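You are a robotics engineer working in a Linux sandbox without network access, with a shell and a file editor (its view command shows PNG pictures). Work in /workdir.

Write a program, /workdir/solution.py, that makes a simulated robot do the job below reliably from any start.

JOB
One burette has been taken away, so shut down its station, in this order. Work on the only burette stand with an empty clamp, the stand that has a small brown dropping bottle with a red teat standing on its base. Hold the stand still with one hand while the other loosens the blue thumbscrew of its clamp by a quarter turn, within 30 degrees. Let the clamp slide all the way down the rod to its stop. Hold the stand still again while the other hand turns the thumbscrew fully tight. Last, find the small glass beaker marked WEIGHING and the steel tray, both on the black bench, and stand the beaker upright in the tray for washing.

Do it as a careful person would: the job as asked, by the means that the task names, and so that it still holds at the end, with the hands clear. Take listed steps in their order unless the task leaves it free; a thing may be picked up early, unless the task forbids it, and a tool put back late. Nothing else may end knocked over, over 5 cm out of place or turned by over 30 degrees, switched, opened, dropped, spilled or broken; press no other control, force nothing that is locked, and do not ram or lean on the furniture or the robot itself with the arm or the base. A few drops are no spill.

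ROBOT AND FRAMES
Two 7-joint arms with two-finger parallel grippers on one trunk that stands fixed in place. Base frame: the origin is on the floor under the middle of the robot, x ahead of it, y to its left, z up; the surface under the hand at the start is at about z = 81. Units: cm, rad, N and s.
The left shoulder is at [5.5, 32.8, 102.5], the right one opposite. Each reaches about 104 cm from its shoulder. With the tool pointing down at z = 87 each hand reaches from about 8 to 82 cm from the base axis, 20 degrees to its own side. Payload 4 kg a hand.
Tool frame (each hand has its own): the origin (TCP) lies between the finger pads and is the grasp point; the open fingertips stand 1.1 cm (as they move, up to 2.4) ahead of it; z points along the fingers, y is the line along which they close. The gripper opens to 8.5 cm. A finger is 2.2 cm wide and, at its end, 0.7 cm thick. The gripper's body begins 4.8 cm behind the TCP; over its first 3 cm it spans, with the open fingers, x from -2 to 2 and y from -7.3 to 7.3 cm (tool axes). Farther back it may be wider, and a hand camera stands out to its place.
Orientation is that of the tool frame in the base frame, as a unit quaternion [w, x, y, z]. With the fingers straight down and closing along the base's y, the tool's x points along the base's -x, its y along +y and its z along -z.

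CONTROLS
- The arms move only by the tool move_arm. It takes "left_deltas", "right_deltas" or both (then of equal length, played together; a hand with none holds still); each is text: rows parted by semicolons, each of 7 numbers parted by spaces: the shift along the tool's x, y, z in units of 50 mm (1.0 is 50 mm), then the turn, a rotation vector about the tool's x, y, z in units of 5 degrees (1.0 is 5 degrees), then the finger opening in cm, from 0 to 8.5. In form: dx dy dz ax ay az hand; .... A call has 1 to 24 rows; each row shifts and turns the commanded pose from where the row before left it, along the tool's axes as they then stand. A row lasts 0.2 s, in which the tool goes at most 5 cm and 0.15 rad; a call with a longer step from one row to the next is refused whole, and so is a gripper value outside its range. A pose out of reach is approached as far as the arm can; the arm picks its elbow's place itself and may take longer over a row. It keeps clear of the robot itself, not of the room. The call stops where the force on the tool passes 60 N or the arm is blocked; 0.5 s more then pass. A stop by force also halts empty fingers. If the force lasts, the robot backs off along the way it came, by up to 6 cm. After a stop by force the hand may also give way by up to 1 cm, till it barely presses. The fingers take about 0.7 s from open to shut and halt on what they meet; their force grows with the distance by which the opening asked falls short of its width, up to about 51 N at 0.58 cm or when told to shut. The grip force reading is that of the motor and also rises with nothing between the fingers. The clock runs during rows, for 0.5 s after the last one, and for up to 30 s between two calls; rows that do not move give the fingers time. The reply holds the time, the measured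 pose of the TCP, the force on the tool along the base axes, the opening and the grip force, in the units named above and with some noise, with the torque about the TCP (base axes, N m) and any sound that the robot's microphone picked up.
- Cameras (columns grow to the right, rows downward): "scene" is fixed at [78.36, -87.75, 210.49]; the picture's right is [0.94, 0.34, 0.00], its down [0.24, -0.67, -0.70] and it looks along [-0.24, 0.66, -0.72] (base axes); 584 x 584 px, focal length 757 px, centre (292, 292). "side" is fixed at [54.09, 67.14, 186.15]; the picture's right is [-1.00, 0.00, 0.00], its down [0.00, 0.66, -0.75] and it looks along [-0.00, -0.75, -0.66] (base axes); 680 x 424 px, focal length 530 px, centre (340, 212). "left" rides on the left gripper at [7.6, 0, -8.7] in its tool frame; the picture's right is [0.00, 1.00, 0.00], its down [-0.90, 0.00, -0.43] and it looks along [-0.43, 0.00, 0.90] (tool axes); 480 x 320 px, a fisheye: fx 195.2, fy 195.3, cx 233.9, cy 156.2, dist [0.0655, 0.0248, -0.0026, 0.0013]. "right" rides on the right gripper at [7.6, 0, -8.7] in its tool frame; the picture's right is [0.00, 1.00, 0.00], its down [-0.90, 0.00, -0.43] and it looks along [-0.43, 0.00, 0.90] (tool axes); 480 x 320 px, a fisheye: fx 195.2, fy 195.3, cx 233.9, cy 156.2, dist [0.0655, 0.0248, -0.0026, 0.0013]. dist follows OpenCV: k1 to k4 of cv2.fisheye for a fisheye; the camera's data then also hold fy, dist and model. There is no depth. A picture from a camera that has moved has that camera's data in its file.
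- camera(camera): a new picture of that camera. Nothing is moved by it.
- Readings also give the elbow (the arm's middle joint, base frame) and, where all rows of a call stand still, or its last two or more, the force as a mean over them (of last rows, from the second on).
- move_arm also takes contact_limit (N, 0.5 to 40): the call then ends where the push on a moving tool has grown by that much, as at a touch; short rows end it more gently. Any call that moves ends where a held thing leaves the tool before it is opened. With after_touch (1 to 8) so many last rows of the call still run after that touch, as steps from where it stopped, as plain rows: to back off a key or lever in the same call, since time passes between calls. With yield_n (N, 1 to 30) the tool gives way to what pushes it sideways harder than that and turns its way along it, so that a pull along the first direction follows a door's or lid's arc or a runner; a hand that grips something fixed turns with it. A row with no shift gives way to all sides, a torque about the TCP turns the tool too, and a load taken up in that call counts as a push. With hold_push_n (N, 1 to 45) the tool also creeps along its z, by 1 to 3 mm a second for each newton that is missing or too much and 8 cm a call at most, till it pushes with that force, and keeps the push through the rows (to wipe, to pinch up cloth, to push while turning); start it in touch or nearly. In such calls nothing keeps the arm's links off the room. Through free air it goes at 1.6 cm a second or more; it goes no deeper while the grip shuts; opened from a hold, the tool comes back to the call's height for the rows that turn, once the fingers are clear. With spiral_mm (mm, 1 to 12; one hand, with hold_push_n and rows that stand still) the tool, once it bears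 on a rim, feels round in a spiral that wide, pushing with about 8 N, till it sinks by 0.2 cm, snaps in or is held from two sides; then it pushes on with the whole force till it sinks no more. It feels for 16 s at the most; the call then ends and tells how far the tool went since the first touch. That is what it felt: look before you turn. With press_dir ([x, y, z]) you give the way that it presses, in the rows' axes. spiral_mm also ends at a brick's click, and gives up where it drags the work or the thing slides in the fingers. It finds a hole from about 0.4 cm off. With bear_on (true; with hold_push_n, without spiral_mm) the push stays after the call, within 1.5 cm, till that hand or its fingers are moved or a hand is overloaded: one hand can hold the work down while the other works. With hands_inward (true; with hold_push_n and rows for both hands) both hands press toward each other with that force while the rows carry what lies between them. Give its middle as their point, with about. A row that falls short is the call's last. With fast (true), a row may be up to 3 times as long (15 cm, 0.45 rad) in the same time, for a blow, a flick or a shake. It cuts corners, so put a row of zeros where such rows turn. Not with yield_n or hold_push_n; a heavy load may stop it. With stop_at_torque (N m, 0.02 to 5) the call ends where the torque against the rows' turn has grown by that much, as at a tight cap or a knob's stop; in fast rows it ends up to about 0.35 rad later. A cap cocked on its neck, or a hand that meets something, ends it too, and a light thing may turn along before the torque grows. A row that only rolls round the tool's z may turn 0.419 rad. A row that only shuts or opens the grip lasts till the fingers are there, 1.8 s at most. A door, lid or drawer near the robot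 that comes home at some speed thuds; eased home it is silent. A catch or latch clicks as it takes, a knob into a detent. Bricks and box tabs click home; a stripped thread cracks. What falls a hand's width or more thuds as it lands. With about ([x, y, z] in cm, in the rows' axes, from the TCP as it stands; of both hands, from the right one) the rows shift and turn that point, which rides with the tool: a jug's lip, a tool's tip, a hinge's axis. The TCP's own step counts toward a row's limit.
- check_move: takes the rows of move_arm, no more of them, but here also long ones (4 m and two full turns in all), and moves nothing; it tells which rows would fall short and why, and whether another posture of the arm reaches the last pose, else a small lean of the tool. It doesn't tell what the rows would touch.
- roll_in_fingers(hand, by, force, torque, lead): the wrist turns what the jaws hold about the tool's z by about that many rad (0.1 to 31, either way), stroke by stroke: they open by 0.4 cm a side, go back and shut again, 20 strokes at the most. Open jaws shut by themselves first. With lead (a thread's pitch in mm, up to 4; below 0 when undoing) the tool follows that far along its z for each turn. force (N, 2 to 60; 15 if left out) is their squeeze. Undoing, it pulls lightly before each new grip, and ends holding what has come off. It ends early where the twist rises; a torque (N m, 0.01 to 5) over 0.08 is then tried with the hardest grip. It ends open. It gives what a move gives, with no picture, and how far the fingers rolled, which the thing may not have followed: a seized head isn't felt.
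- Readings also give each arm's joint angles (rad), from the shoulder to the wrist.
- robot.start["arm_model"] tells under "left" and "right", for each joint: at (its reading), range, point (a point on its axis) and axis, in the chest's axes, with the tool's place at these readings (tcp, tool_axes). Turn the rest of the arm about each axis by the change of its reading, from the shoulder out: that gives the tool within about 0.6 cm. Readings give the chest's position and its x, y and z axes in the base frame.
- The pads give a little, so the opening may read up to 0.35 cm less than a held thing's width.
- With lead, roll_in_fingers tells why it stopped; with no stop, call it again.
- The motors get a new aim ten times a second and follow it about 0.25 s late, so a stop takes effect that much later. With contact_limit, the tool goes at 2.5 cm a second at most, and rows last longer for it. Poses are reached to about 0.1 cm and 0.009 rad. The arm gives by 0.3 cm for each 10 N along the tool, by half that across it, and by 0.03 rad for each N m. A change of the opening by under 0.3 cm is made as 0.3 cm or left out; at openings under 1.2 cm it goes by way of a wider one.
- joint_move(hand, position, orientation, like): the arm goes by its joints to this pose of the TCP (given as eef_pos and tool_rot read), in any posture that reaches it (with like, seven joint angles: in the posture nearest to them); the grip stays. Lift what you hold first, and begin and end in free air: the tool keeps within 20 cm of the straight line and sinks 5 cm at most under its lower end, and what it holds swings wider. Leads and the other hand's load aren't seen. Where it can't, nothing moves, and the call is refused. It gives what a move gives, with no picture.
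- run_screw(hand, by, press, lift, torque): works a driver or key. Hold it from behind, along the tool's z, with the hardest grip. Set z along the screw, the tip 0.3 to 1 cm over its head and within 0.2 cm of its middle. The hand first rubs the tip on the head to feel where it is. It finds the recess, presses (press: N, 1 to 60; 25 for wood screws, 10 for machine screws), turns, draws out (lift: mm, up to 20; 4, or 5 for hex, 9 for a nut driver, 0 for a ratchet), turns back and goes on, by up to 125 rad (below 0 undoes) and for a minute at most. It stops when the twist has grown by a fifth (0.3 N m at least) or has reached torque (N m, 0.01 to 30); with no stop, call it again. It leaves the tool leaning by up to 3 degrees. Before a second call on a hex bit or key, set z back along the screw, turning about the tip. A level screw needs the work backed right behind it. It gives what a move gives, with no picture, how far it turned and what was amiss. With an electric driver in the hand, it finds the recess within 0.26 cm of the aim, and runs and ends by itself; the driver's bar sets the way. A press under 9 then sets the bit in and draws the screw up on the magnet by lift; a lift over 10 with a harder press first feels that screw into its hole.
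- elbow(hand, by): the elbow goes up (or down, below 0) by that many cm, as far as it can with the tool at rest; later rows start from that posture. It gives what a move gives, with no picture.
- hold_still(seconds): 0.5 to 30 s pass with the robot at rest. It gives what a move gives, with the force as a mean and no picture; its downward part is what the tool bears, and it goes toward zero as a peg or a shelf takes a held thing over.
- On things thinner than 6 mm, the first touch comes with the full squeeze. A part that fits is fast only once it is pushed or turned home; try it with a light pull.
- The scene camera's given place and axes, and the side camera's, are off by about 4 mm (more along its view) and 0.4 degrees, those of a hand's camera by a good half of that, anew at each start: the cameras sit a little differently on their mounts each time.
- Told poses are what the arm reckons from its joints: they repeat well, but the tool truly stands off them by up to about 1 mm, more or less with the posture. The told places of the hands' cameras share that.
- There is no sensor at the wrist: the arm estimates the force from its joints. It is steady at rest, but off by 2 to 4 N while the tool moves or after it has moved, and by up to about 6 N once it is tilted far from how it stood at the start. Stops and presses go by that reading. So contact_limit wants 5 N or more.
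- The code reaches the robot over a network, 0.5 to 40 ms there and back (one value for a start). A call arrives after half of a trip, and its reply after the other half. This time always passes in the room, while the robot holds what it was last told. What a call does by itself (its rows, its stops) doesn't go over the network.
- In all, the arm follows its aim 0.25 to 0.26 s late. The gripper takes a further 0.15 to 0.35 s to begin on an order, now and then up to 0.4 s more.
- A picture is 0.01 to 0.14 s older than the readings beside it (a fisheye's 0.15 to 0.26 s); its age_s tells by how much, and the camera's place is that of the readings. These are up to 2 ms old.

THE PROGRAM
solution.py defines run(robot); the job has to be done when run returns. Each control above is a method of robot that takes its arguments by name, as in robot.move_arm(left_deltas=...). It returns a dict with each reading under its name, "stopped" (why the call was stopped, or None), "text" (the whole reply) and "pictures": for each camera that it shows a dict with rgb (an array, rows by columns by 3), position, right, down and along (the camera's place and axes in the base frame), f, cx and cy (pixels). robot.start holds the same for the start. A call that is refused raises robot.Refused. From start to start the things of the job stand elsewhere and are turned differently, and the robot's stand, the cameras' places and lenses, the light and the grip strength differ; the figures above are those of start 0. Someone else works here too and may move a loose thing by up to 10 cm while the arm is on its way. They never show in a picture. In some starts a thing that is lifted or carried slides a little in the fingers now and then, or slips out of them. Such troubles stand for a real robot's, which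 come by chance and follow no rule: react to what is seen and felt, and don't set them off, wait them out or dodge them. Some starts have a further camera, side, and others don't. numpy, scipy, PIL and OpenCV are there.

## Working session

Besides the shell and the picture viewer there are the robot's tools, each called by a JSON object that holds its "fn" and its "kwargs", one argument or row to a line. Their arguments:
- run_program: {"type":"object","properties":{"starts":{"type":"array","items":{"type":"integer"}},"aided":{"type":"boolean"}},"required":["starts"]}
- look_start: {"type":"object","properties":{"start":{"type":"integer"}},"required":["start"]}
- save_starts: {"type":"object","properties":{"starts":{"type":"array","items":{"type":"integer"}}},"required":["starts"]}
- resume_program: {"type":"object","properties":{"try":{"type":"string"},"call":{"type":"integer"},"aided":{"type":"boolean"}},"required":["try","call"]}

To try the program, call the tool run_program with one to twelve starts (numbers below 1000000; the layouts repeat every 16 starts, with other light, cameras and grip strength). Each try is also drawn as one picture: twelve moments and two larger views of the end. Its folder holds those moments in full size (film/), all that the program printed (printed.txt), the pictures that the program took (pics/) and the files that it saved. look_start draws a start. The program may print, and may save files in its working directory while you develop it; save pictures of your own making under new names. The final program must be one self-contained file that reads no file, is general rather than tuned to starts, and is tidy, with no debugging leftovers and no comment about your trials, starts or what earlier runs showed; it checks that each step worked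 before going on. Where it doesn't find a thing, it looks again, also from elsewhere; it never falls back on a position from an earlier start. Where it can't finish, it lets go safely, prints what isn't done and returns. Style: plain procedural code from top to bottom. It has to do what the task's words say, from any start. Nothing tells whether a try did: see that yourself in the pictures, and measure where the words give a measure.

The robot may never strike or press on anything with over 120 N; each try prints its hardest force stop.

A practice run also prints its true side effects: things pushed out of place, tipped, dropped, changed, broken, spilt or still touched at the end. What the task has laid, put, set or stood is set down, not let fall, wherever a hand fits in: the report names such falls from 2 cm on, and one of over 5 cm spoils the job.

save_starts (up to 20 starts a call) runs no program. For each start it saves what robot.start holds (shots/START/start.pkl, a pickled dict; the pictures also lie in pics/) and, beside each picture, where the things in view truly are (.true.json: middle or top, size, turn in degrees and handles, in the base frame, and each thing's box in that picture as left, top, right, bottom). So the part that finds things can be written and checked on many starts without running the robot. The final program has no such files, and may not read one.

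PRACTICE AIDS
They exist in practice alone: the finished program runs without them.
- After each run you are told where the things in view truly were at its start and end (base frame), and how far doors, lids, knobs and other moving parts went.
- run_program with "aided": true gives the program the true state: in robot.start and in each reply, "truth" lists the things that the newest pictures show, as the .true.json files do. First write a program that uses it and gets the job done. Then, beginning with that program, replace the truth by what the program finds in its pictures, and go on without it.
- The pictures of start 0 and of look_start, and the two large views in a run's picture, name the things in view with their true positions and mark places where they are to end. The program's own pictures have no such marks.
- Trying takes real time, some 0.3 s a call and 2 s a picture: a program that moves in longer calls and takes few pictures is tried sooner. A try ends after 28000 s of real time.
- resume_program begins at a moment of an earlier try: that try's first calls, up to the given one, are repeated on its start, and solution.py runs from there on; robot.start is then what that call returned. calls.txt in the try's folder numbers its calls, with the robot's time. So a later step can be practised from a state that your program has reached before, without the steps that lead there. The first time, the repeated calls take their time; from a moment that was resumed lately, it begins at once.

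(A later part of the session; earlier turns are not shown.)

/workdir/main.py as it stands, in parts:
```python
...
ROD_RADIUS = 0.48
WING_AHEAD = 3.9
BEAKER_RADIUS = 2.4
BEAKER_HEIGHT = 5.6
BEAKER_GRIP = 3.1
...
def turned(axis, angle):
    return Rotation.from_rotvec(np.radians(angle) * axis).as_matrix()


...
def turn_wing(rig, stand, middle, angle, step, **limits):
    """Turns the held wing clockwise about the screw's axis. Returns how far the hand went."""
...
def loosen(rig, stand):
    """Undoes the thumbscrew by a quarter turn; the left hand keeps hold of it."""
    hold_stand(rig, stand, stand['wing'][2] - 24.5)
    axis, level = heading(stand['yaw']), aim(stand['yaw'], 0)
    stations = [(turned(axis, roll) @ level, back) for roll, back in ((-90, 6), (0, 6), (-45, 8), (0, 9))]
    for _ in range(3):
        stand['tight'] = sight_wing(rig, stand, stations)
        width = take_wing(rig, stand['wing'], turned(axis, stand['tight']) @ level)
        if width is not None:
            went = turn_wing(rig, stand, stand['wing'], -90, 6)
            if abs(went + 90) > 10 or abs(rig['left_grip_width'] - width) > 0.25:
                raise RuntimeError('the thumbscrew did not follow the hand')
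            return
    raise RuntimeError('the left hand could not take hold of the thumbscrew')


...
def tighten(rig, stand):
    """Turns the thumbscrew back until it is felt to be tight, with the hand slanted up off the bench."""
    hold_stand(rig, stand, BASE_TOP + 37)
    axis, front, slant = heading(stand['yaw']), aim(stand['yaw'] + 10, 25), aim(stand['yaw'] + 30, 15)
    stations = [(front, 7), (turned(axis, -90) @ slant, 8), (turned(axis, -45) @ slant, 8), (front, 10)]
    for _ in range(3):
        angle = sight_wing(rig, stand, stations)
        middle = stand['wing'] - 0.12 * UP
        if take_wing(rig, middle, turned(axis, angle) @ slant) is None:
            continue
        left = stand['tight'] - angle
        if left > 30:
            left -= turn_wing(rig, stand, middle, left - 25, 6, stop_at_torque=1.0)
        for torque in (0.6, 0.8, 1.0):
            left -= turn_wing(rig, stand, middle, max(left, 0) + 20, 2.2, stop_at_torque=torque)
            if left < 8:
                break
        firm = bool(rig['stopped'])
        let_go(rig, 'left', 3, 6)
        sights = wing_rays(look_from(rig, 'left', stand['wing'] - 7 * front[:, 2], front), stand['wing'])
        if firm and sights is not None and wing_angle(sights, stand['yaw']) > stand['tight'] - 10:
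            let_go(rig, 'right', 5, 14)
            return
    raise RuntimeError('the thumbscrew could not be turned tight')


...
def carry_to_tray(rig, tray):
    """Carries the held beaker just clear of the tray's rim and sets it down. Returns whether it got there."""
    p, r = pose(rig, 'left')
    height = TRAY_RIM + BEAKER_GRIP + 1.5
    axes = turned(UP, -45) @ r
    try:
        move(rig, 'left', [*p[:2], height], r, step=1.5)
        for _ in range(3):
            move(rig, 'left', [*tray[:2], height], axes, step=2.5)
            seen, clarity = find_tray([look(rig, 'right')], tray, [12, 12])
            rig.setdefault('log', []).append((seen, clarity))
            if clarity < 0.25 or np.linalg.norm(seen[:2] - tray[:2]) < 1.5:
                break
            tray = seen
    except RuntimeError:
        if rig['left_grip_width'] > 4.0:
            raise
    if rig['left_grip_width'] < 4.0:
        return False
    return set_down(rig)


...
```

```bash
cd /workdir && sed -n 255,350p main.py; cat runs/009_start21/log.txt | cut -c1-260
```

```text
    ahead = heading(yaw)
    face = sights / (sights @ ahead)[:, None] @ np.array([UP, np.cross(ahead, UP)]).T
    (a, b), (_, c) = np.cov(face.T)
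    return (np.degrees(np.arctan2(2 * b, a - c)) / 2 + 135) % 180 - 135


def locate_wing(views, guess, yaw):
    """The wing's middle and angle from close views, or None."""
    equations, targets, angles = [], [], []
    for view in views:
        sights = wing_rays(view, guess)
        if sights is not None:
            sight = unit(sights.mean(0))
            equations.append(np.eye(3) - np.outer(sight, sight))
            targets.append(equations[-1] @ view['position'])
            angles.append(wing_angle(sights, yaw))
    if len(angles) < 2:
        return None
    equations, targets = np.vstack(equations), np.concatenate(targets)
    middle = np.linalg.lstsq(equations, targets, rcond=None)[0]
    if abs(equations @ middle - targets).max() > 0.35 or np.linalg.norm(middle - guess) > 2:
        return None
    return middle, np.median(angles)


# ---------------------------------------------------------------- finding the beaker and the tray

def rim_score(view, rims):
    """How much of each level circle (x, y, z, radius) shows as a thin bright line."""
    outward = heading(np.arange(0, 360, 15))
    middle, radius = rims[:, None, :3], rims[:, None, 3:]
    blur = np.linalg.norm(middle - view['position'], axis=-1, keepdims=True) * 2.5 / view['f']
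    inner, line, outer = [sample(view, 'log', middle + (radius + k * blur) * outward) for k in (-1, 0, 1)]
    return np.nan_to_num(np.clip(line - np.maximum(inner, outer), -0.03, 0.12)).mean(1) / 0.12


def find_rims(views, middle, reach, step, floor):
    """The likeliest places of the small beaker's rim around a point, with their scores, best first."""
    def score(rims):
        return np.mean([rim_score(v, rims) for v in views], 0)

    xs, ys = [np.arange(m - r, m + r, step) for m, r in zip(middle, reach)]
    rims = grid(xs, ys, [floor + BEAKER_HEIGHT], [BEAKER_RADIUS])
    scores = score(rims)
    found = []
    for _ in range(3):
        best = rims[np.argmax(scores)]
        rim, clarity = climb(score, best, [step, step, 0.15, 0.05])
        found.append((np.array([*rim[:2], floor]), clarity))
        scores[np.linalg.norm(rims - best, axis=1) < 4] = -1
    return sorted(found, key=lambda f: -f[1])


def tray_sides(view, trays, blur):
    """How well each of the four sides of each tray (x, y, heading) stands out from the dark bench."""
    sides = []
    for turn, (reach, half) in zip((0, 90, 180, 270), (TRAY_HALF, TRAY_HALF[::-1]) * 2):
        out = heading(trays[:, 2:] + turn)
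        along = np.cross(UP, out) * np.linspace(3 - half, half - 3, 5)[:, None]
        edge = trays[:, None] * [1, 1, 0] + TRAY_RIM * UP + reach * out + along
        step = sample(view, 'log', edge - blur * out) - sample(view, 'log', edge + blur * out)
        sides.append(np.nan_to_num(np.clip(step, -0.3, 0.6)).mean(1) / 0.6)
    return np.array(sides)


def find_tray(views, middle, reach):
    """The tray (x, y, heading) around a point, and its score."""
    def score(trays, blur):
        sides = np.mean([tray_sides(v, trays, blur) for v in views], 0)
        return np.sort(sides, 0)[:3].mean(0)

    xs, ys = [np.arange(m - r, m + r, 0.8) for m, r in zip(middle, reach)]
    tries = [grid(xs, ys, [yaw]) for yaw in np.arange(0, 180, 6)]
    scores = np.concatenate([score(t, 0.6) for t in tries])
    return climb(lambda t: score(t, 0.35), np.vstack(tries)[np.argmax(scores)], [0.8, 0.8, 4])


def on_tray_floor(tray, foot):
    offset = turned(UP, -tray[2])[:2, :2] @ (foot[:2] - tray[:2])
    return bool(np.all(abs(offset) < TRAY_HALF - 3.2 - BEAKER_RADIUS))


# ---------------------------------------------------------------- moving and looking

def pose(rig, hand):
    w, x, y, z = rig[hand + '_tool_rot']
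    return np.array(rig[hand + '_eef_pos'], float), Rotation.from_quat([x, y, z, w]).as_matrix()


def play(rig, hand, poses, **limits):
    """Leads a hand through poses, the first being its present one. Returns why it was stopped, or None."""
    rows = []
    for (p0, r0), (p1, r1) in zip(poses, poses[1:]):
        turn = Rotation.from_matrix(r0.T @ r1).as_rotvec(degrees=True)
        rows.append(' '.join('%.5f' % v for v in [*r0.T @ (p1 - p0) / 5, *turn / 5, rig['asked'][hand]]))
    for first in range(0, len(rows), 24):
l t=12.2 n=3 p=[ 41.97   8.03 112.  ] z=[ 0.82 -0.38 -0.43] e=[0. 0. 0.] 0.000 F=[-0.6, -1.1, 1.8] M=[-0.04, 0.12, 0.49] w=8.51 q=[ 0.4 -0.2 -0.4  2.4 -1.1 -0.3  0.9]   
    mount_error -> [ 0.19 -0.01  0.44]
PIC 0 left [([73.0, 17.6, 134.4], 0.0), ([59.4, 1.5, 84.0], 0), ([47.0, -10.0, 83.1], 0)]
r t=21.4 n=3 p=[ 45.01 -16.01 116.  ] z=[ 0.83  0.3  -0.47] e=[-0.01  0.    0.01] 0.002 F=[0.1, -1.6, -0.7] M=[0.25, -0.11, 0.42] w=8.51 q=[ 0.2 -0.3 -0.2  2.3 -0.   0.1 -0.1]   
    mount_error -> [-0.    0.16  0.1 ]
PIC 1 right [([73.0, 17.6, 134.4], 0.0), ([59.4, 1.5, 84.0], 0), ([47.0, -10.0, 83.1], 0)]
l t=23.2 n=6 p=[ 50.04  18.01 109.98] z=[ 0.94 -0.09 -0.33] e=[ 0.04  0.01 -0.02] 0.008 F=[0.4, -1.3, 1.1] M=[-0.47, -0.05, 0.28] w=8.51 q=[ 0.4 -0.  -0.3  2.5 -0.9 -0.7  0.6]   
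    mount_error -> [ 0.19 -0.01  0.44]
PIC 2 left [([73.0, 17.6, 134.4], 0.0), ([59.4, 1.5, 84.0], 0), ([47.0, -10.0, 83.1], 0)]
    find_teat -> [82.  21.  94.3]
    fit_rod -> [77.09 16.26 -0.01  0.03]
    find_heading -> -0.06
l t=25.7 n=8 p=[ 59.82  23.74 130.05] z=[ 0.99 -0.14 -0.  ] e=[ 0.05 -0.01  0.05] 0.003 F=[1.0, -1.6, 1.4] M=[-0.42, -0.13, 0.32] w=8.51 q=[ 0.3 -0.1  0.1  2.1 -0.2 -0.5  0.2]   
    mount_error -> [ 0.19 -0.01  0.44]
PIC 3 left [([73.0, 17.6, 134.4], 0.0), ([59.4, 1.5, 84.0], 0), ([47.0, -10.0, 83.1], 0)]
l t=28.0 n=6 p=[ 59.73  10.73 129.99] z=[ 1.    0.09 -0.  ] e=[-0.03 -0.02 -0.01] 0.004 F=[-0.3, -0.3, 2.4] M=[-0.53, 0.24, 0.06] w=8.51 q=[ 0.5  0.2 -0.4  1.9 -1.2 -1.   1. ]   
    mount_error -> [ 0.19 -0.01  0.44]
PIC 4 left [([73.0, 17.6, 134.4], 0.0), ([59.4, 1.5, 84.0], 0), ([47.0, -10.0, 83.1], 0)]
    fit_rod -> [76.91 16.26  0.    0.03]
    find_wing -> [ 73.19  17.74 134.36]
r t=31.1 n=11 p=[ 68.58   9.95 109.89] z=[ 0.77  0.64 -0.  ] e=[-0.01 -0.03  0.03] 0.003 F=[1.0, -0.6, 1.1] M=[0.0, 0.06, 0.27] w=8.51 q=[ 0.2  0.7 -0.5  1.8  0.1 -0.9  0.2]   
    mount_error -> [0.01 0.16 0.08]
PIC 5 right [([73.0, 17.6, 134.4], 0.0), ([59.4, 1.5, 84.0], 0), ([47.0, -10.0, 83.1], 0)]
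    fit_rod -> [76.98 16.25  0.    0.03]
r t=32.8 n=4 p=[ 74.02  14.47 109.86] z=[ 0.77  0.64 -0.  ] e=[0.05 0.   0.  ] 0.003 F=[0.2, -1.7, 0.4] M=[0.13, 0.08, 0.3] w=5.04 q=[ 0.3  0.8 -0.5  1.6  0.1 -0.7  0.2]   
r t=34.3 n=5 p=[ 76.99  17.04 109.92] z=[ 0.77  0.64 -0.  ] e=[-0.04  0.01  0.06] 0.003 F=[0.8, -0.4, -1.1] M=[0.28, -0.21, 0.23] w=5.04 q=[ 0.3  0.9 -0.4  1.4  0.1 -0.7  0.2]   
r t=35.8 n=1 p=[ 77.07  16.92 109.94] z=[0.77 0.64 0.01] e=[ 0.08 -0.12  0.02] 0.016 F=[4.0, -3.2, 0.4] M=[0.06, -0.46, 0.65] w=0.95 q=[ 0.3  0.9 -0.4  1.4  0.1 -0.7  0.2]   
l t=39.3 n=15 p=[ 67.21  17.74 134.36] z=[ 1. -0. -0.] e=[ 0.02 -0.01  0.  ] 0.002 F=[-0.5, -0.7, 1.5] M=[-0.55, 0.07, 0.17] w=8.51 q=[ 0.2  0.1 -0.3  1.8 -1.  -0.6 -0.6]   
PIC 6 left [([73.0, 17.6, 134.4], 0.0), ([59.4, 1.5, 84.0], 0), ([47.0, -10.0, 83.1], 0)]
    wing_angle -> 0.95
    locate_wing -> None
l t=42.9 n=15 p=[ 67.23  17.79 134.35] z=[ 1. -0.  0.] e=[ 0.04  0.04 -0.01] 0.003 F=[-0.1, -0.8, 1.6] M=[-0.42, 0.03, 0.37] w=8.51 q=[ 0.3  0.1 -0.2  1.8 -1.  -0.6  0.9]   
PIC 7 left [([73.0, 17.6, 134.4], 0.0), ([59.4, 1.5, 84.0], 0), ([47.0, -10.0, 83.1], 0)]
    wing_angle -> 0.95
    wing_angle -> 0.31
    locate_wing -> ([ 72.82  17.73 134.41], 0.63)
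l t=44.5 n=3 p=[ 68.33  17.66 134.4 ] z=[1. 0. 0.] e=[ 0.01 -0.08 -0.01] 0.007 F=[-0.2, -1.0, 2.8] M=[-0.51, 0.21, 0.22] w=3.01 q=[ 0.3  0.1 -0.2  1.8 -1.  -0.6  1. ]   
l t=46.4 n=7 p=[ 71.83  17.79 134.41] z=[ 1. -0. -0.] e=[0.01 0.06 0.  ] 0.009 F=[-0.3, 0.2, 1.9] M=[-0.4, 0.07, 0.27] w=3.01 q=[ 0.3  0.2 -0.1  1.7 -1.  -0.5  0.9] {'contact_limit': 7}  
l t=47.7 n=1 p=[ 71.75  17.65 134.4 ] z=[ 1. -0. -0.] e=[-0.08 -0.14 -0.01] 0.013 F=[-1.6, -0.7, 1.7] M=[-0.76, 0.64, 0.08] w=1.08 q=[ 0.3  0.2 -0.1  1.7 -1.  -0.5  0.9]   
    take_wing -> 1.08
l t=51.5 n=16 p=[ 71.75  17.75 134.4 ] z=[ 1. -0. -0.] e=[-0.    0.02 -0.09] 0.012 F=[-1.5, -1.6, 0.1] M=[-0.48, 0.18, -0.32] w=1.08 q=[ 0.1  0.2 -0.3  1.7 -1.  -0.6 -0.6]   
    turn_wing -> -89.37
r t=53.3 n=1 p=[ 77.04  17.02 109.98] z=[0.77 0.64 0.  ] e=[0.03 0.05 0.03] 0.015 F=[1.7, -0.3, -1.1] M=[0.28, -0.21, 0.28] w=5.04 q=[ 0.3  0.9 -0.4  1.4  0.1 -0.7  0.2]   
r t=55.6 n=9 p=[ 63.91   6.14 109.88] z=[0.77 0.64 0.01] e=[-0.03 -0.04 -0.02] 0.002 F=[1.5, -0.3, -2.1] M=[0.35, -0.2, 0.27] w=5.04 q=[ 0.2  0.7 -0.5  2.   0.1 -1.   0.2]   
l t=57.5 n=1 p=[ 71.66  17.81 134.41] z=[ 1. -0. -0.] e=[-0.11  0.02  0.  ] 0.002 F=[1.0, -1.2, 2.0] M=[-0.52, 0.17, 0.34] w=3.01 q=[ 0.1  0.2 -0.3  1.7 -1.  -0.6 -0.6]   
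l t=59.2 n=6 p=[ 63.79  17.82 134.51] z=[1.   0.   0.01] e=[ 0.13 -0.02  0.08] 0.011 F=[0.1, -1.2, 1.8] M=[-0.58, 0.09, 0.33] w=3.01 q=[ 0.2  0.  -0.4  1.9 -1.  -0.6 -0.6]   
r t=60.8 n=5 p=[ 63.93   6.15 119.82] z=[0.77 0.64 0.01] e=[ 0.02 -0.01  0.02] 0.002 F=[1.6, -1.0, 0.3] M=[0.05, 0.07, 0.32] w=8.51 q=[ 0.1  0.5 -0.5  1.9  0.1 -0.7  0.1]   
l t=64.3 n=15 p=[ 60.56  20.92 105.83] z=[ 0.94 -0.1  -0.34] e=[ 0.05 -0.02  0.03] 0.006 F=[-0.6, -1.2, 1.5] M=[-0.33, 0.19, 0.29] w=8.51 q=[ 0.2  0.3 -0.2  2.3 -0.4 -0.7  0.2]   
PIC 8 left [([72.9, 17.7, 134.4], 89.2), ([59.4, 1.5, 84.0], 0), ([47.0, -10.0, 83.1], 0)]
l t=66.2 n=5 p=[60.4  12.73 99.83] z=[ 0.89  0.15 -0.42] e=[-0.08 -0.04  0.03] 0.003 F=[0.6, -1.4, 2.4] M=[-0.29, 0.35, 0.38] w=8.51 q=[ 0.6  0.5 -0.1  2.1 -1.2 -0.9  0.6]   
PIC 9 left [([72.9, 17.7, 134.4], 89.2), ([59.4, 1.5, 84.0], 0), ([47.0, -10.0, 83.1], 0)]
    find_wing -> None
l t=67.9 n=4 p=[ 60.48  19.81 101.75] z=[ 0.94 -0.06 -0.34] e=[-0.02 -0.01 -0.05] 0.005 F=[0.1, -1.8, 0.7] M=[-0.43, 0.09, 0.36] w=8.51 q=[ 0.2  0.4 -0.3  2.4 -0.5 -0.9  0.3]   
PIC 10 left [([72.9, 17.7, 134.4], 89.2), ([59.4, 1.5, 84.0], 0), ([47.0, -10.0, 83.1], 0)]
    find_wing -> None
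l t=69.5 n=4 p=[ 60.54  13.86 102.82] z=[ 0.92  0.12 -0.38] e=[0.05 0.01 0.02] 0.010 F=[-1.2, -1.0, 1.5] M=[-0.46, 0.05, 0.18] w=8.51 q=[ 0.7  0.4 -0.1  2.1 -1.2 -0.9  0.6]   
PIC 11 left [([72.9, 17.7, 134.4], 89.2), ([59.4, 1.5, 84.0], 0), ([47.0, -10.0, 83.1], 0)]
    find_wing -> None
```

```bash
cd /workdir && cat kin.py k4.py k10.py; cat t5.py
```

```text
import numpy as np, pickle
from scipy.spatial.transform import Rotation as Rot
def axrot(a, t):
    K = np.array([[0, -a[2], a[1]], [a[2], 0, -a[0]], [-a[1], a[0], 0]])
    return np.eye(3) + np.sin(t) * K + (1 - np.cos(t)) * K @ K
class Arm:
    def __init__(s, start, hand):
        m = start['arm_model'][hand]
        s.c = np.array(start['chest position'])
        s.at = np.array(m['at']); s.rng = np.array(m['range'])
        s.pt = np.array(m['point']) + s.c
        s.ax = np.array(m['axis']); s.ax /= np.linalg.norm(s.ax, axis=1)[:, None]
        s.tcp = np.array(m['tcp']) + s.c; s.R = np.array(m['tool_axes']).T
    def fk(s, q):
        R = np.eye(3); t = np.zeros(3); P = []; A = []
        for i in range(7):
            P.append(R @ s.pt[i] + t); A.append(R @ s.ax[i])
            Ri = axrot(s.ax[i], q[i] - s.at[i])
            t = t + R @ (s.pt[i] - Ri @ s.pt[i]); R = R @ Ri
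        return R @ s.tcp + t, R @ s.R, np.array(P), np.array(A)
    def ik(s, p, R, q0, it=100):
        q = np.array(q0, float)
        for _ in range(it):
            pc, Rc, P, A = s.fk(q)
            e = np.r_[(p - pc) / 30, Rot.from_matrix(R @ Rc.T).as_rotvec()]
            if np.linalg.norm(e) < 1e-3: return q
            J = np.vstack([np.cross(A, pc - P).T / 30, A.T])
            dq = J.T @ np.linalg.solve(J @ J.T + 1e-3 * np.eye(6), e)
            q = np.clip(q + dq * min(1, .4 / np.abs(dq).max()), s.rng[:, 0], s.rng[:, 1])
        return None
from kin import *
from lib import *
np.set_printoptions(precision=2,suppress=True,linewidth=190)
s=pickle.load(open('shots/0/start.pkl','rb'))
L=Arm(s,'left'); Rr=Arm(s,'right')
def follow(a,q,p,R):
    p0,R0,_,_=a.fk(q); Q=[q]
    for pp,RR in line(p0,R0,np.array(p,float),R,2,.07)[1:]:
        q=a.ik(pp,RR,q,30)
        if q is None: return None
        Q.append(q)
    return np.array(Q)
def spin(a,q,c,deg):
    p0,R0,_,_=a.fk(q); Q=[q]
    for t in np.linspace(0,deg,20)[1:]:
        M=Rot.from_euler('x',t,degrees=True).as_matrix()
        q=a.ik(c+M@(p0-c),M@R0,q,30)
        if q is None: return None
        Q.append(q)
    return np.array(Q)
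if __name__=='__main__':
    print(spin(L,np.array([0.4,0.58,-0.9,0.94,-1.48,-1.54,1.82]),np.array([68,7.6,134.4]),-90)[-1],'real [-0.5 0.38 -1.34 1.4 -1.96 -0.58 0.58]')
    print(follow(Rr,np.array([0.07,0.8,-0.58,1.75,0.24,-0.83,0.25]),[56.66,-17.99,110.02],frame(40,0,0))[-1],'real [-0.64  0.55 -0.61  2.38  0.85 -1.15 -0.01]')
    print(follow(L,np.array([-2.13,-0.18,-1.95,1.43,-0.16,1.65,-1.41]),[44,20,120],frame(0,45,340))[-1],'real [-1.6 0.31 -2.51 1.85 0.87 1.12 -1.45]')
    print(follow(L,np.array([-1.6,0.31,-2.51,1.85,0.87,1.12,-1.45]),[46,7.6,129.4],frame(0,0,0))[-1],'real [-1.43 -0. -2.57 2.07 1.78 1.2 -2.11]')
from k7 import *
A=lambda *v: np.array(v,float)
def fullL(ts,ready,bk=None):
    b=ts+[0,-1.3,-43]; RT=frame(0,0,0);RB=frame(30,15,0); RL=Rx(-90)@RB; RC=frame(10,25,0); RD=frame(0,80,0)
    return [('ready',*ready),('sv',A(50,4,110),frame(10,20,0)),('top0',ts+[-14,-8,-1],RT),('top1',ts+[-11,4,-1],RT),('top2',ts+[-5,0,-1],RT),('grip',ts+[-.8,0,0],RT),('turn',ts,-90),('back',ts+[-9,0,0],Rx(-90)@RT),
      ('bot1',*at(b,RC,11)),('bot2',*at(b,RL,9)),('gripb',*at(b,RL,1)),('turnb',b,95),('backb',*at(b,Rx(5)@RB,7)),('chk',*at(b,RC,9)),
      ('w',A(47,3,108),frame(-35,25,0)),('w2',A(44,5,108),frame(-35,80,0)),('bk0',A(42,5,108),RD),('bk1',A(42,-14,108),RD),('bk2',A(42,24,108),RD)]
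def fullR(ts,ready):
    rod=lambda z: ts+[4,0,0]+(ts[2]-z)*np.array([0,-.03,-1]); R=frame(40,0,0)
    return [('ready',*ready),('pre',*at(rod(110),R,13)),('hold',*at(rod(110),R,0)),('back',*at(rod(110),R,17)),('pre2',*at(rod(120),R,17)),('hold2',*at(rod(120),R,0)),('back2',*at(rod(120),R,14)),('park',A(46,-44,128),frame(0,30,0))]
if __name__=='__main__':
  for a,f,rs in [(L,fullL,[(A(42,8,112),frame(-25,25,0),[.6,.2,-.4,2.2,-1,-.7,.8]),(A(46,12,112),frame(-10,20,0),[.8,0,-.1,2.2,-1.2,-.7,1])]),(Rr,fullR,[(A(44,-14,112),frame(25,25,0),[.3,.3,-.6,2.2,-.8,-.7,.8]),(A(46,-14,110),frame(10,20,0),[.6,0,-.1,2.3,-1,-.6,.9])])]:
    for ready in rs:
        o=[chain(a,f(A(x,y,134.4),ready),A(x,y,134.4)) for x in(63,68,73) for y in (7.6,12.6,17.6)]
        print([c[0] if type(c)!=str else c for c in o],o[0][1])
    ts=A(68,12.6,134.4); chain(a,f(ts,rs[0]),ts,True)
S = {}
def Rx(d): return Rot.from_euler('x', d, degrees=True).as_matrix()
def jm(robot, hand, p, R, like):
    S['r'] = robot.joint_move(hand=hand, position=[float(v) for v in p], orientation=quat(R), like=like)
    chk(hand, p, R, 'jm')
def chk(hand, p, R, tag):
    p = np.array(p, float)
    pp, RR = pose(S['r'], hand)
    e, a = np.linalg.norm(pp - p), np.linalg.norm(Rot.from_matrix(RR.T @ R).as_rotvec())
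    log('%s err %.2f %.3f' % (tag, e, a), brief(S['r'], hand))
    if (e > .3 or a > .03 or S['r']['stopped']) and 'push' not in str(S['r']['stopped']): print('SHORT', tag, hand, p.round(1), round(e, 2), round(a, 3), str(S['r']['stopped'])[:150])
def log(*a):
    open('log.txt', 'a').write(' '.join(str(v) for v in a) + '\n')
def mv(robot, hand, p, R, g, step=4.0, **kw):
    p0, R0 = pose(S['r'], hand)
    rows = path_rows(line(p0, R0, np.array(p, float), R, step), g)
    for i in range(0, len(rows), 24):
        S['r'] = robot.move_arm(**{hand + '_deltas': '; '.join(rows[i:i + 24])}, **kw)
        if S['r']['stopped']: break
    chk(hand, p, R, 'mv')
def gr(robot, hand, w):
    S['r'] = robot.move_arm(**{hand + '_deltas': '0 0 0 0 0 0 %.2f' % w}); log('grip', brief(S['r'], hand))
def pic(robot, cam, tag):
    c = robot.camera(camera=cam)
    for t in c['truth']:
        if t['name'] == 'burette stand' and abs(t['centre'][1] - S['T']['third stand thumbscrew']['centre'][1]) > 10: continue
        S['T'][t['name'] + ('T' if 'top' in t else '')] = t
    T = S['T']
    log('  pic', tag, [(T[k]['centre'], T[k].get('now', T[k].get('tilt'))) for k in ['burette stand', 'third stand thumbscrew', 'weighing beaker', 'steel tray'] if k in T])
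    while tag in S['pics']: tag += '+'
    S['pics'][tag] = (c['pictures'][cam], {k: T[k] for k in ['burette stand', 'third stand thumbscrew', 'weighing beaker', 'steel tray'] if k in T}, {k: v for k, v in S['r'].items() if k.startswith(('left', 'right'))})
def spin(robot, hand, c, deg, n, **kw):
    p, R = pose(S['r'], hand)
    P = [(c + Rx(a) @ (p - c), Rx(a) @ R) for a in np.linspace(0, deg, n + 1)]
    S['r'] = robot.move_arm(**{hand + '_deltas': '; '.join(path_rows(P, 0))}, **kw)
    log('spin', deg, brief(S['r'], hand))
def run(robot):
    S['r'] = robot.start; S['pics'] = {}
    S['T'] = {t['name'] + ('T' if 'top' in t else ''): t for t in robot.start['truth']}
    try: job(robot)
    finally: pickle.dump(S['pics'], open('pics.pkl', 'wb'))
def job(robot):
    cen = lambda k: np.array(S['T'][k]['centre'])
    jm(robot, 'left', [42, 8, 112], frame(-25, 25, 0), [.6, .2, -.4, 2.2, -1, -.7, .8])
    pic(robot, 'left', 'sv0')
    jm(robot, 'right', [45, -16, 116], frame(20, 28, 0), [.3, .3, -.6, 2.2, -.8, -.7, .8])
    pic(robot, 'right', 'sv2')
    mv(robot, 'left', [50, 18, 110], frame(-5, 20, 0), 8.5)
    pic(robot, 'left', 'sv1')
    ts = cen('third stand thumbscrew')
    rod = lambda z: ts + [4, 0, 0] + (ts[2] - z) * np.array([0, -.03, -1])
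    RT = frame(0, 0, 0); RR = frame(40, 0, 0)
    mv(robot, 'left', rod(130) + [-17, 6, 0], frame(-10, 0, 0), 8.5); pic(robot, 'left', 'top0')
    mv(robot, 'left', rod(130) + [-17, -7, 0], frame(5, 0, 0), 8.5); pic(robot, 'left', 'top1')
    mv(robot, 'right', rod(110) - 13 * RR[:, 2], RR, 8.5); pic(robot, 'right', 'rod0')
    mv(robot, 'right', rod(110) - 4 * RR[:, 2], RR, 5); pic(robot, 'right', 'rod1')
    mv(robot, 'right', rod(110), RR, 5); pic(robot, 'right', 'rod2')
    gr(robot, 'right', 0)
    mv(robot, 'left', ts + [-6, 0, 0], Rx(-90) @ RT, 8.5); pic(robot, 'left', 'top2')
    mv(robot, 'left', ts + [-6, 0, -3], RT, 8.5); pic(robot, 'left', 'top3')
    mv(robot, 'left', ts + [-4, 0, 0], RT, 3); pic(robot, 'left', 'top4')
    mv(robot, 'left', ts + [-.8, 0, 0], RT, 3)
    gr(robot, 'left', 0)
    spin(robot, 'left', ts, -90, 15); pic(robot, 'left', 'top6')
    gr(robot, 'right', 5)
    mv(robot, 'right', rod(110) - 17 * RR[:, 2], RR, 5)
    gr(robot, 'left', 3)
    mv(robot, 'left', ts + [-9, 0, 0], Rx(-90) @ RT, 3, 2)
    RB = frame(30, 15, 0); RL = Rx(-90) @ RB; RC = frame(10, 25, 0)
    mv(robot, 'right', rod(120) - 17 * RR[:, 2], RR, 8.5); pic(robot, 'right', 'bot0')
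    mv(robot, 'left', rod(106) + [-17, 4, 0], frame(-5, 20, 0), 8.5); pic(robot, 'left', 'mid0')
    mv(robot, 'left', rod(100) + [-16, -4, 0], RC, 8.5); pic(robot, 'left', 'mid1')
    b = cen('third stand thumbscrew')
    mv(robot, 'right', rod(120) - 4 * RR[:, 2], RR, 5); pic(robot, 'right', 'rod4')
    mv(robot, 'right', rod(120), RR, 5); gr(robot, 'right', 0)
    mv(robot, 'left', b - 7 * RC[:, 2], RC, 8.5); pic(robot, 'left', 'bot1')
    mv(robot, 'left', b - 8 * RL[:, 2], RL, 8.5); pic(robot, 'left', 'bot2')
    mv(robot, 'left', b - 4.5 * RL[:, 2], RL, 2.8); pic(robot, 'left', 'bot3')
    mv(robot, 'left', b - 1 * RL[:, 2], RL, 2.8)
    gr(robot, 'left', 0)
    spin(robot, 'left', b, 70, 12)
    spin(robot, 'left', b, 45, 20, stop_at_torque=.6); log(S['r']['text']); pic(robot, 'left', 'bot7')
    gr(robot, 'left', 2.8)
    p, R = pose(S['r'], 'left')
    mv(robot, 'left', p - 6 * R[:, 2], R, 2.8)
    mv(robot, 'left', b - 7 * RC[:, 2], RC, 8.5); pic(robot, 'left', 'bot8')
    gr(robot, 'right', 5)
    mv(robot, 'right', rod(120) - 14 * RR[:, 2], RR, 5)
    mv(robot, 'right', [46, -44, 128], frame(0, 30, 0), 8.5)
    mv(robot, 'left', [47, 3, 108], frame(-35, 25, 0), 8.5)
    mv(robot, 'left', [44, 5, 108], frame(-35, 80, 0), 8.5)
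    RD = frame(0, 80, 0)
    mv(robot, 'left', [42, -14, 108], RD, 8.5); pic(robot, 'left', 'bk1')
    mv(robot, 'left', [42, 5, 108], RD, 8.5); pic(robot, 'left', 'bk0')
    mv(robot, 'left', [42, 24, 108], RD, 8.5); pic(robot, 'left', 'bk2')
    for k in range(3):
        bk = cen('weighing beaker'); bk[2] = 84.3
        RG = frame(0, 60, 0) if bk[0] > ts[0] - 17 else frame(0, 90, 0)
        mv(robot, 'left', bk - 12 * RG[:, 2] + [0, 6, 0], RG, 8.5); pic(robot, 'left', 'bk3')
        mv(robot, 'left', bk - 7 * RG[:, 2], RG, 8.5); pic(robot, 'left', 'bk4')
        if np.linalg.norm(cen('weighing beaker')[:2] - bk[:2]) < .5: break
        print('beaker moved', bk, cen('weighing beaker'))
    mv(robot, 'left', bk, RG, 8.5)
    gr(robot, 'left', 0); pic(robot, 'left', 'bk5')
    mv(robot, 'left', bk + [0, 0, 5.2], RG, 0); pic(robot, 'left', 'bk6')
    tr = cen('steel tray'); tr[2] = 84.6
    RP = Rot.from_euler('z', -45, degrees=True).as_matrix() @ RG
    mv(robot, 'left', tr + [0, 0, 4.9], RP, 0); pic(robot, 'left', 'bk7')
    if S['r']['left_grip_width'] < 3:
        print('LOST', S['r']['text'])
        p, R = pose(S['r'], 'left')
        mv(robot, 'left', p + [0, 0, 15], R, 8.5); pic(robot, 'left', 'lost0')
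        mv(robot, 'left', [42, 5, 108], RD, 8.5); pic(robot, 'left', 'lost1')
        return
    mv(robot, 'left', tr + [0, 0, 1], RP, 0)
    mv(robot, 'left', tr + [0, 0, -.5], RP, 0, .15, contact_limit=6); pic(robot, 'left', 'bk8')
    gr(robot, 'left', 7)
    mv(robot, 'left', tr - 9 * RP[:, 2], RP, 7); pic(robot, 'left', 'bk9')
    mv(robot, 'left', tr + [0, 0, 18], RP, 8.5); pic(robot, 'left', 'bk10')
```

```bash
cd /workdir
python3 - <<'E'
s=open('main.py').read()
s=s.replace("""WING_AHEAD = 3.9
""","""WING_AHEAD = 3.9
LOOSE = 104.0
""")
s=s.replace("""            went = turn_wing(rig, stand, stand['wing'], -90, 6)
            if abs(went + 90) > 10 or""","""            went = turn_wing(rig, stand, stand['wing'], -LOOSE, 6)
            if abs(went + LOOSE) > 10 or""")
s=s.replace("""            rig.setdefault('log', []).append((seen, clarity))
""","")
s=s.replace("(turned(axis, -90) @ slant, 8)","(turned(axis, -95) @ slant, 8)")
open('main.py','w').write(s)
E
cat main.py dbg.py > solution.py
```

```text
(no output)
```

{"fn": "run_program", "kwargs": {
  "starts": [21,28,18,23],
  "aided": true
}}

```text
start 21: the program ran to its end; ended at 144 s after 78 calls; force stops 0; side effects: none; picture: runs/012_start21/film.png
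truly, at the start (base frame, cm): burette stand middle [78.2, 15.6, 111.9], turned -90.0 degrees; third stand thumbscrew middle [73.0, 17.6, 134.4], turned to 0.0 degrees (shut 0.0, open 180.0); third stand burette clamp middle [76.5, 16.8, 134.4], slid to -0.0 (shut 0.0, open 43.0); weighing beaker middle [59.4, 1.5, 84.0], turned -109.0 degrees; steel tray top [47.0, -10.0, 81.3], turned -90.0 degrees; small glass funnel middle [50.0, -35.0, 86.1], turned -90.0 degrees; steel tray middle [47.0, -10.0, 83.1], turned -90.0 degrees; upturned acid burette clamp lever middle [73.9, -25.0, 134.4], turned to -0.5 degrees (shut 0.0, open 35.0); third stand free clamp lever middle [74.0, 23.1, 134.4], turned to -12.0 degrees (shut 0.0, open 35.0); acid burette stopcock middle [71.6, 61.2, 119.9], turned to 0.0 degrees (shut 0.0, open 90.0); fourth stand thumbscrew middle [73.0, -16.6, 134.1], turned to -0.0 degrees (shut 0.0, open 180.0); alkali burette clamp lever middle [73.9, 44.2, 136.7], turned to -0.5 degrees (shut 0.0, open 35.0)
truly, at the end (base frame, cm): burette stand middle [78.1, 15.7, 111.9], turned -90.0 degrees; third stand thumbscrew middle [72.9, 16.3, 91.4], turned to 0.0 degrees (shut 0.0, open 180.0); third stand burette clamp middle [76.4, 15.5, 91.4], slid to 43.0 (shut 0.0, open 43.0); weighing beaker middle [47.1, -9.5, 84.4], turned -155.0 degrees; steel tray top [47.0, -10.0, 81.3], turned -90.0 degrees; steel tray middle [47.0, -10.0, 83.1], turned -90.0 degrees; small glass funnel middle [50.0, -35.0, 86.1], turned -90.0 degrees; upturned alkali burette clamp lever middle [73.8, 7.4, 91.4], turned to -12.0 degrees (shut 0.0, open 35.0); upturned acid burette clamp lever middle [73.9, -25.0, 134.4], turned to -0.5 degrees (shut 0.0, open 35.0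); fourth stand thumbscrew middle [73.0, -16.6, 134.1], turned to -0.0 degrees (shut 0.0, open 180.0); burette stand middle [78.2, -14.7, 111.7], turned -90.0 degrees; fourth stand burette clamp middle [76.5, -16.7, 134.1], slid to 0.0 (shut 0.0, open 42.0); upturned acid burette middle [74.0, -28.7, 147.0], turned 91.0 degrees; beaker middle [85.3, -35.8, 116.7], turned -122.0 degrees; amber alkali burette clamp lever middle [73.9, -8.7, 133.9], turned to -0.5 degrees (shut 0.0, open 35.0); third stand free clamp lever middle [73.9, 21.9, 91.4], turned to -12.0 degrees (shut 0.0, open 35.0)
truly, parts that move: third stand thumbscrew turns from 0 (shut) to 180 (open) degrees: 0 at the start, 0 to 103.6 on the way, 0 at the end; third stand burette clamp slides from 0 (shut) to 430 (open) mm: -0 at the start, -0 to 430 on the way, 430 at the end; upturned acid burette clamp lever turns from 0 (shut) to 35 (open) degrees: -0.5 at the start, -0.5 to -0.5 on the way, -0.5 at the end; third stand free clamp lever turns from 0 (shut) to 35 (open) degrees: -12 at the start, -12 to -12 on the way, -12 at the end; acid burette stopcock turns from 0 (shut) to 90 (open) degrees: 0 at the start, 0 to 0 on the way, 0 at the end; fourth stand thumbscrew turns from 0 (shut) to 180 (open) degrees: -0 at the start, -0 to -0 on the way, -0 at the end; alkali burette clamp lever turns from 0 (shut) to 35 (open) degrees: -0.5 at the start, -0.5 to -0.5 on the way, -0.5 at the end; upturned alkali burette clamp lever turns from 0 (shut) to 35 (open) degrees: -12 at the start, -12 to -12 on the way, -12 at the end
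The station is shut down and the beaker stands in the tray.

start 28: the program ran to its end; ended at 143 s after 78 calls; force stops 0; side effects: none; picture: runs/012_start28/film.png
truly, at the start (base frame, cm): burette stand middle [68.2, 5.6, 111.9], turned -90.0 degrees; third stand thumbscrew middle [63.0, 7.6, 134.4], turned to 0.0 degrees (shut 0.0, open 180.0); third stand burette clamp middle [66.5, 6.8, 134.4], slid to -0.0 (shut 0.0, open 43.0); weighing beaker middle [54.5, 0.6, 84.0], turned 154.0 degrees; steel tray top [37.0, -20.0, 81.3], turned -90.0 degrees; acid burette stopcock middle [61.6, 51.2, 119.9], turned to 0.0 degrees (shut 0.0, open 90.0); small glass funnel middle [40.0, -45.0, 86.1], turned -90.0 degrees; steel tray middle [37.0, -20.0, 83.1], turned -90.0 degrees; fourth stand thumbscrew middle [63.0, -26.6, 134.1], turned to -0.0 degrees (shut 0.0, open 180.0); upturned acid burette clamp lever middle [63.9, -35.0, 134.4], turned to -0.5 degrees (shut 0.0, open 35.0); alkali burette clamp lever middle [63.9, 34.2, 136.7], turned to -0.5 degrees (shut 0.0, open 35.0); second stand thumbscrew middle [63.0, 41.3, 136.7], turned to 0.0 degrees (shut 0.0, open 180.0); fourth stand burette clamp middle [66.5, -26.7, 134.1], slid to 0.0 (shut 0.0, open 42.0); amber alkali burette clamp lever middle [63.9, -18.7, 133.9], turned to -0.5 degrees (shut 0.0, open 35.0); second stand burette clamp middle [66.5, 41.4, 136.7], slid to 0.0 (shut 0.0, open 45.0); acid burette clamp lever middle [63.9, 48.8, 136.6], turned to -0.6 degrees (shut 0.0, open 35.0)
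truly, at the end (base frame, cm): burette stand middle [68.1, 5.6, 111.9], turned -90.0 degrees; third stand thumbscrew middle [62.9, 6.3, 91.4], turned to 0.0 degrees (shut 0.0, open 180.0); third stand burette clamp middle [66.4, 5.4, 91.4], slid to 43.0 (shut 0.0, open 43.0); weighing beaker middle [37.1, -19.8, 84.4], turned 109.0 degrees; steel tray top [37.0, -20.0, 81.3], turned -90.0 degrees; steel tray middle [37.0, -20.0, 83.1], turned -90.0 degrees; small glass funnel middle [40.0, -45.0, 86.1], turned -90.0 degrees; upturned alkali burette clamp lever middle [63.9, -2.6, 91.4], turned to -12.0 degrees (shut 0.0, open 35.0); upturned acid burette clamp lever middle [63.9, -35.0, 134.4], turned to -0.5 degrees (shut 0.0, open 35.0); right cupboard left drawer middle [44.2, -10.7, 63.2], slid to 1.4 (shut 0.0, open 36.0); fourth stand thumbscrew middle [63.0, -26.6, 134.1], turned to -0.0 degrees (shut 0.0, open 180.0); burette stand middle [68.2, -24.7, 111.7], turned -90.0 degrees; fourth stand burette clamp middle [66.5, -26.7, 134.1], slid to 0.0 (shut 0.0, open 42.0); upturned acid burette middle [64.0, -38.7, 147.0], turned 91.0 degrees; beaker middle [75.3, -45.8, 116.7], turned -122.0 degrees; amber alkali burette clamp lever middle [63.9, -18.7, 133.9], turned to -0.5 degrees (shut 0.0, open 35.0)
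truly, parts that move: third stand thumbscrew turns from 0 (shut) to 180 (open) degrees: 0 at the start, 0 to 104.1 on the way, 0 at the end; third stand burette clamp slides from 0 (shut) to 430 (open) mm: -0 at the start, -0 to 430 on the way, 430 at the end; acid burette stopcock turns from 0 (shut) to 90 (open) degrees: 0 at the start, 0 to 0 on the way, 0 at the end; fourth stand thumbscrew turns from 0 (shut) to 180 (open) degrees: -0 at the start, -0 to -0 on the way, -0 at the end; upturned acid burette clamp lever turns from 0 (shut) to 35 (open) degrees: -0.5 at the start, -0.5 to -0.5 on the way, -0.5 at the end; alkali burette clamp lever turns from 0 (shut) to 35 (open) degrees: -0.5 at the start, -0.5 to -0.5 on the way, -0.5 at the end; second stand thumbscrew turns from 0 (shut) to 180 (open) degrees: 0 at the start, 0 to 0 on the way, 0 at the end; fourth stand burette clamp slides from 0 (shut) to 420 (open) mm: 0 at the start, 0 to 0 on the way, 0 at the end
The station is shut down and the beaker stands in the tray.

start 18: the program ran to its end; ended at 143 s after 78 calls; force stops 0; side effects: none; picture: runs/012_start18/film.png
truly, at the start (base frame, cm): burette stand middle [73.2, 5.6, 111.9], turned -90.0 degrees; third stand thumbscrew middle [68.0, 7.6, 134.4], turned to 0.0 degrees (shut 0.0, open 180.0); third stand burette clamp middle [71.5, 6.8, 134.4], slid to -0.0 (shut 0.0, open 43.0); weighing beaker middle [32.2, 14.6, 84.0], turned -149.0 degrees; steel tray top [42.0, -20.0, 81.3], turned -90.0 degrees; alkali burette pinch bead middle [69.0, 32.6, 120.5], slid to -0.0 (shut 0.0, open 0.2); small glass funnel middle [45.0, -45.0, 86.1], turned -90.0 degrees; steel tray middle [42.0, -20.0, 83.1], turned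 -90.0 degrees; acid burette stopcock middle [66.6, 51.2, 119.9], turned to 0.0 degrees (shut 0.0, open 90.0); fourth stand thumbscrew middle [68.0, -26.6, 134.1], turned to -0.0 degrees (shut 0.0, open 180.0); upturned acid burette clamp lever middle [68.9, -35.0, 134.4], turned to -0.5 degrees (shut 0.0, open 35.0); alkali burette clamp lever middle [68.9, 34.2, 136.7], turned to -0.5 degrees (shut 0.0, open 35.0); second stand thumbscrew middle [68.0, 41.3, 136.7], turned to 0.0 degrees (shut 0.0, open 180.0); amber alkali burette clamp lever middle [68.9, -18.7, 133.9], turned to -0.5 degrees (shut 0.0, open 35.0); fourth stand burette clamp middle [71.5, -26.7, 134.1], slid to 0.0 (shut 0.0, open 42.0); acid burette clamp lever middle [68.9, 48.8, 136.6], turned to -0.6 degrees (shut 0.0, open 35.0)
truly, at the end (base frame, cm): burette stand middle [73.1, 5.6, 111.9], turned -90.0 degrees; third stand thumbscrew middle [67.9, 6.2, 91.4], turned to 0.2 degrees (shut 0.0, open 180.0); third stand burette clamp middle [71.4, 5.4, 91.4], slid to 43.0 (shut 0.0, open 43.0); weighing beaker middle [42.1, -20.0, 84.4], turned 167.0 degrees; steel tray top [42.0, -20.0, 81.3], turned -90.0 degrees; steel tray middle [42.0, -20.0, 83.1], turned -90.0 degrees; small glass funnel middle [45.0, -45.0, 86.1], turned -90.0 degrees; upturned alkali burette clamp lever middle [68.9, -2.7, 91.4], turned to -12.0 degrees (shut 0.0, open 35.0); upturned acid burette clamp lever middle [68.9, -35.0, 134.4], turned to -0.5 degrees (shut 0.0, open 35.0); right cupboard left drawer middle [49.2, -10.7, 63.2], slid to 1.4 (shut 0.0, open 36.0); fourth stand thumbscrew middle [68.0, -26.6, 134.1], turned to -0.0 degrees (shut 0.0, open 180.0); burette stand middle [73.2, -24.7, 111.7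], turned -90.0 degrees; fourth stand burette clamp middle [71.5, -26.7, 134.1], slid to 0.0 (shut 0.0, open 42.0); upturned acid burette middle [69.0, -38.7, 147.0], turned 91.0 degrees; beaker middle [80.3, -45.8, 116.7], turned -122.0 degrees; amber alkali burette clamp lever middle [68.9, -18.7, 133.9], turned to -0.5 degrees (shut 0.0, open 35.0)
truly, parts that move: third stand thumbscrew turns from 0 (shut) to 180 (open) degrees: 0 at the start, 0 to 104.1 on the way, 0.2 at the end; third stand burette clamp slides from 0 (shut) to 430 (open) mm: -0 at the start, -0 to 430 on the way, 430 at the end; alkali burette pinch bead slides from 0 (shut) to 2 (open) mm: -0 at the start, -0 to -0 on the way, -0 at the end; acid burette stopcock turns from 0 (shut) to 90 (open) degrees: 0 at the start, 0 to 0 on the way, 0 at the end; fourth stand thumbscrew turns from 0 (shut) to 180 (open) degrees: -0 at the start, -0 to -0 on the way, -0 at the end; upturned acid burette clamp lever turns from 0 (shut) to 35 (open) degrees: -0.5 at the start, -0.5 to -0.5 on the way, -0.5 at the end; alkali burette clamp lever turns from 0 (shut) to 35 (open) degrees: -0.5 at the start, -0.5 to -0.5 on the way, -0.5 at the end; second stand thumbscrew turns from 0 (shut) to 180 (open) degrees: 0 at the start, 0 to 0 on the way, 0 at the end
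The station is shut down and the beaker stands in the tray.

start 23: the program ran to its end; ended at 151 s after 82 calls; force stops 0; side effects: none; picture: runs/012_start23/film.png
truly, at the start (base frame, cm): burette stand middle [78.2, 15.6, 111.9], turned -90.0 degrees; third stand thumbscrew middle [73.0, 17.6, 134.4], turned to 0.0 degrees (shut 0.0, open 180.0); third stand burette clamp middle [76.5, 16.8, 134.4], slid to -0.0 (shut 0.0, open 43.0); weighing beaker middle [59.4, 24.3, 84.0], turned -157.0 degrees; steel tray top [47.0, -10.0, 81.3], turned -90.0 degrees; small glass funnel middle [50.0, -35.0, 86.1], turned -90.0 degrees; alkali burette pinch bead middle [74.0, 42.6, 120.5], slid to -0.0 (shut 0.0, open 0.2); steel tray middle [47.0, -10.0, 83.1], turned -90.0 degrees; upturned acid burette clamp lever middle [73.9, -25.0, 134.4], turned to -0.5 degrees (shut 0.0, open 35.0); third stand free clamp lever middle [74.0, 23.1, 134.4], turned to -12.0 degrees (shut 0.0, open 35.0); acid burette stopcock middle [71.6, 61.2, 119.9], turned to 0.0 degrees (shut 0.0, open 90.0); fourth stand thumbscrew middle [73.0, -16.6, 134.1], turned to -0.0 degrees (shut 0.0, open 180.0); alkali burette clamp lever middle [73.9, 44.2, 136.7], turned to -0.5 degrees (shut 0.0, open 35.0)
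truly, at the end (base frame, cm): burette stand middle [78.2, 15.6, 111.9], turned -90.0 degrees; third stand thumbscrew middle [73.0, 16.2, 91.4], turned to 0.1 degrees (shut 0.0, open 180.0); third stand burette clamp middle [76.5, 15.4, 91.4], slid to 43.0 (shut 0.0, open 43.0); weighing beaker middle [47.0, -10.1, 84.4], turned 158.0 degrees; steel tray top [47.0, -10.0, 81.3], turned -90.0 degrees; steel tray middle [47.0, -10.0, 83.1], turned -90.0 degrees; small glass funnel middle [50.0, -35.0, 86.1], turned -90.0 degrees; upturned alkali burette clamp lever middle [73.9, 7.3, 91.4], turned to -12.0 degrees (shut 0.0, open 35.0); upturned acid burette clamp lever middle [73.9, -25.0, 134.4], turned to -0.5 degrees (shut 0.0, open 35.0); burette stand middle [78.2, -14.7, 111.7], turned -90.0 degrees; fourth stand thumbscrew middle [73.0, -16.6, 134.1], turned to -0.0 degrees (shut 0.0, open 180.0); fourth stand burette clamp middle [76.5, -16.7, 134.1], slid to 0.0 (shut 0.0, open 42.0); upturned acid burette middle [74.0, -28.7, 147.0], turned 91.0 degrees; beaker middle [85.3, -35.8, 116.7], turned -122.0 degrees; amber alkali burette clamp lever middle [73.9, -8.7, 133.9], turned to -0.5 degrees (shut 0.0, open 35.0); third stand free clamp lever middle [73.9, 21.7, 91.4], turned to -12.0 degrees (shut 0.0, open 35.0)
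truly, parts that move: third stand thumbscrew turns from 0 (shut) to 180 (open) degrees: 0 at the start, 0 to 103.5 on the way, 0.1 at the end; third stand burette clamp slides from 0 (shut) to 430 (open) mm: -0 at the start, -0 to 430 on the way, 430 at the end; alkali burette pinch bead slides from 0 (shut) to 2 (open) mm: -0 at the start, -0 to -0 on the way, -0 at the end; upturned acid burette clamp lever turns from 0 (shut) to 35 (open) degrees: -0.5 at the start, -0.5 to -0.5 on the way, -0.5 at the end; third stand free clamp lever turns from 0 (shut) to 35 (open) degrees: -12 at the start, -12 to -12 on the way, -12 at the end; acid burette stopcock turns from 0 (shut) to 90 (open) degrees: 0 at the start, 0 to 0 on the way, 0 at the end; fourth stand thumbscrew turns from 0 (shut) to 180 (open) degrees: -0 at the start, -0 to -0 on the way, -0 at the end; alkali burette clamp lever turns from 0 (shut) to 35 (open) degrees: -0.5 at the start, -0.5 to -0.5 on the way, -0.5 at the end
The station is shut down and the beaker stands in the tray.
```

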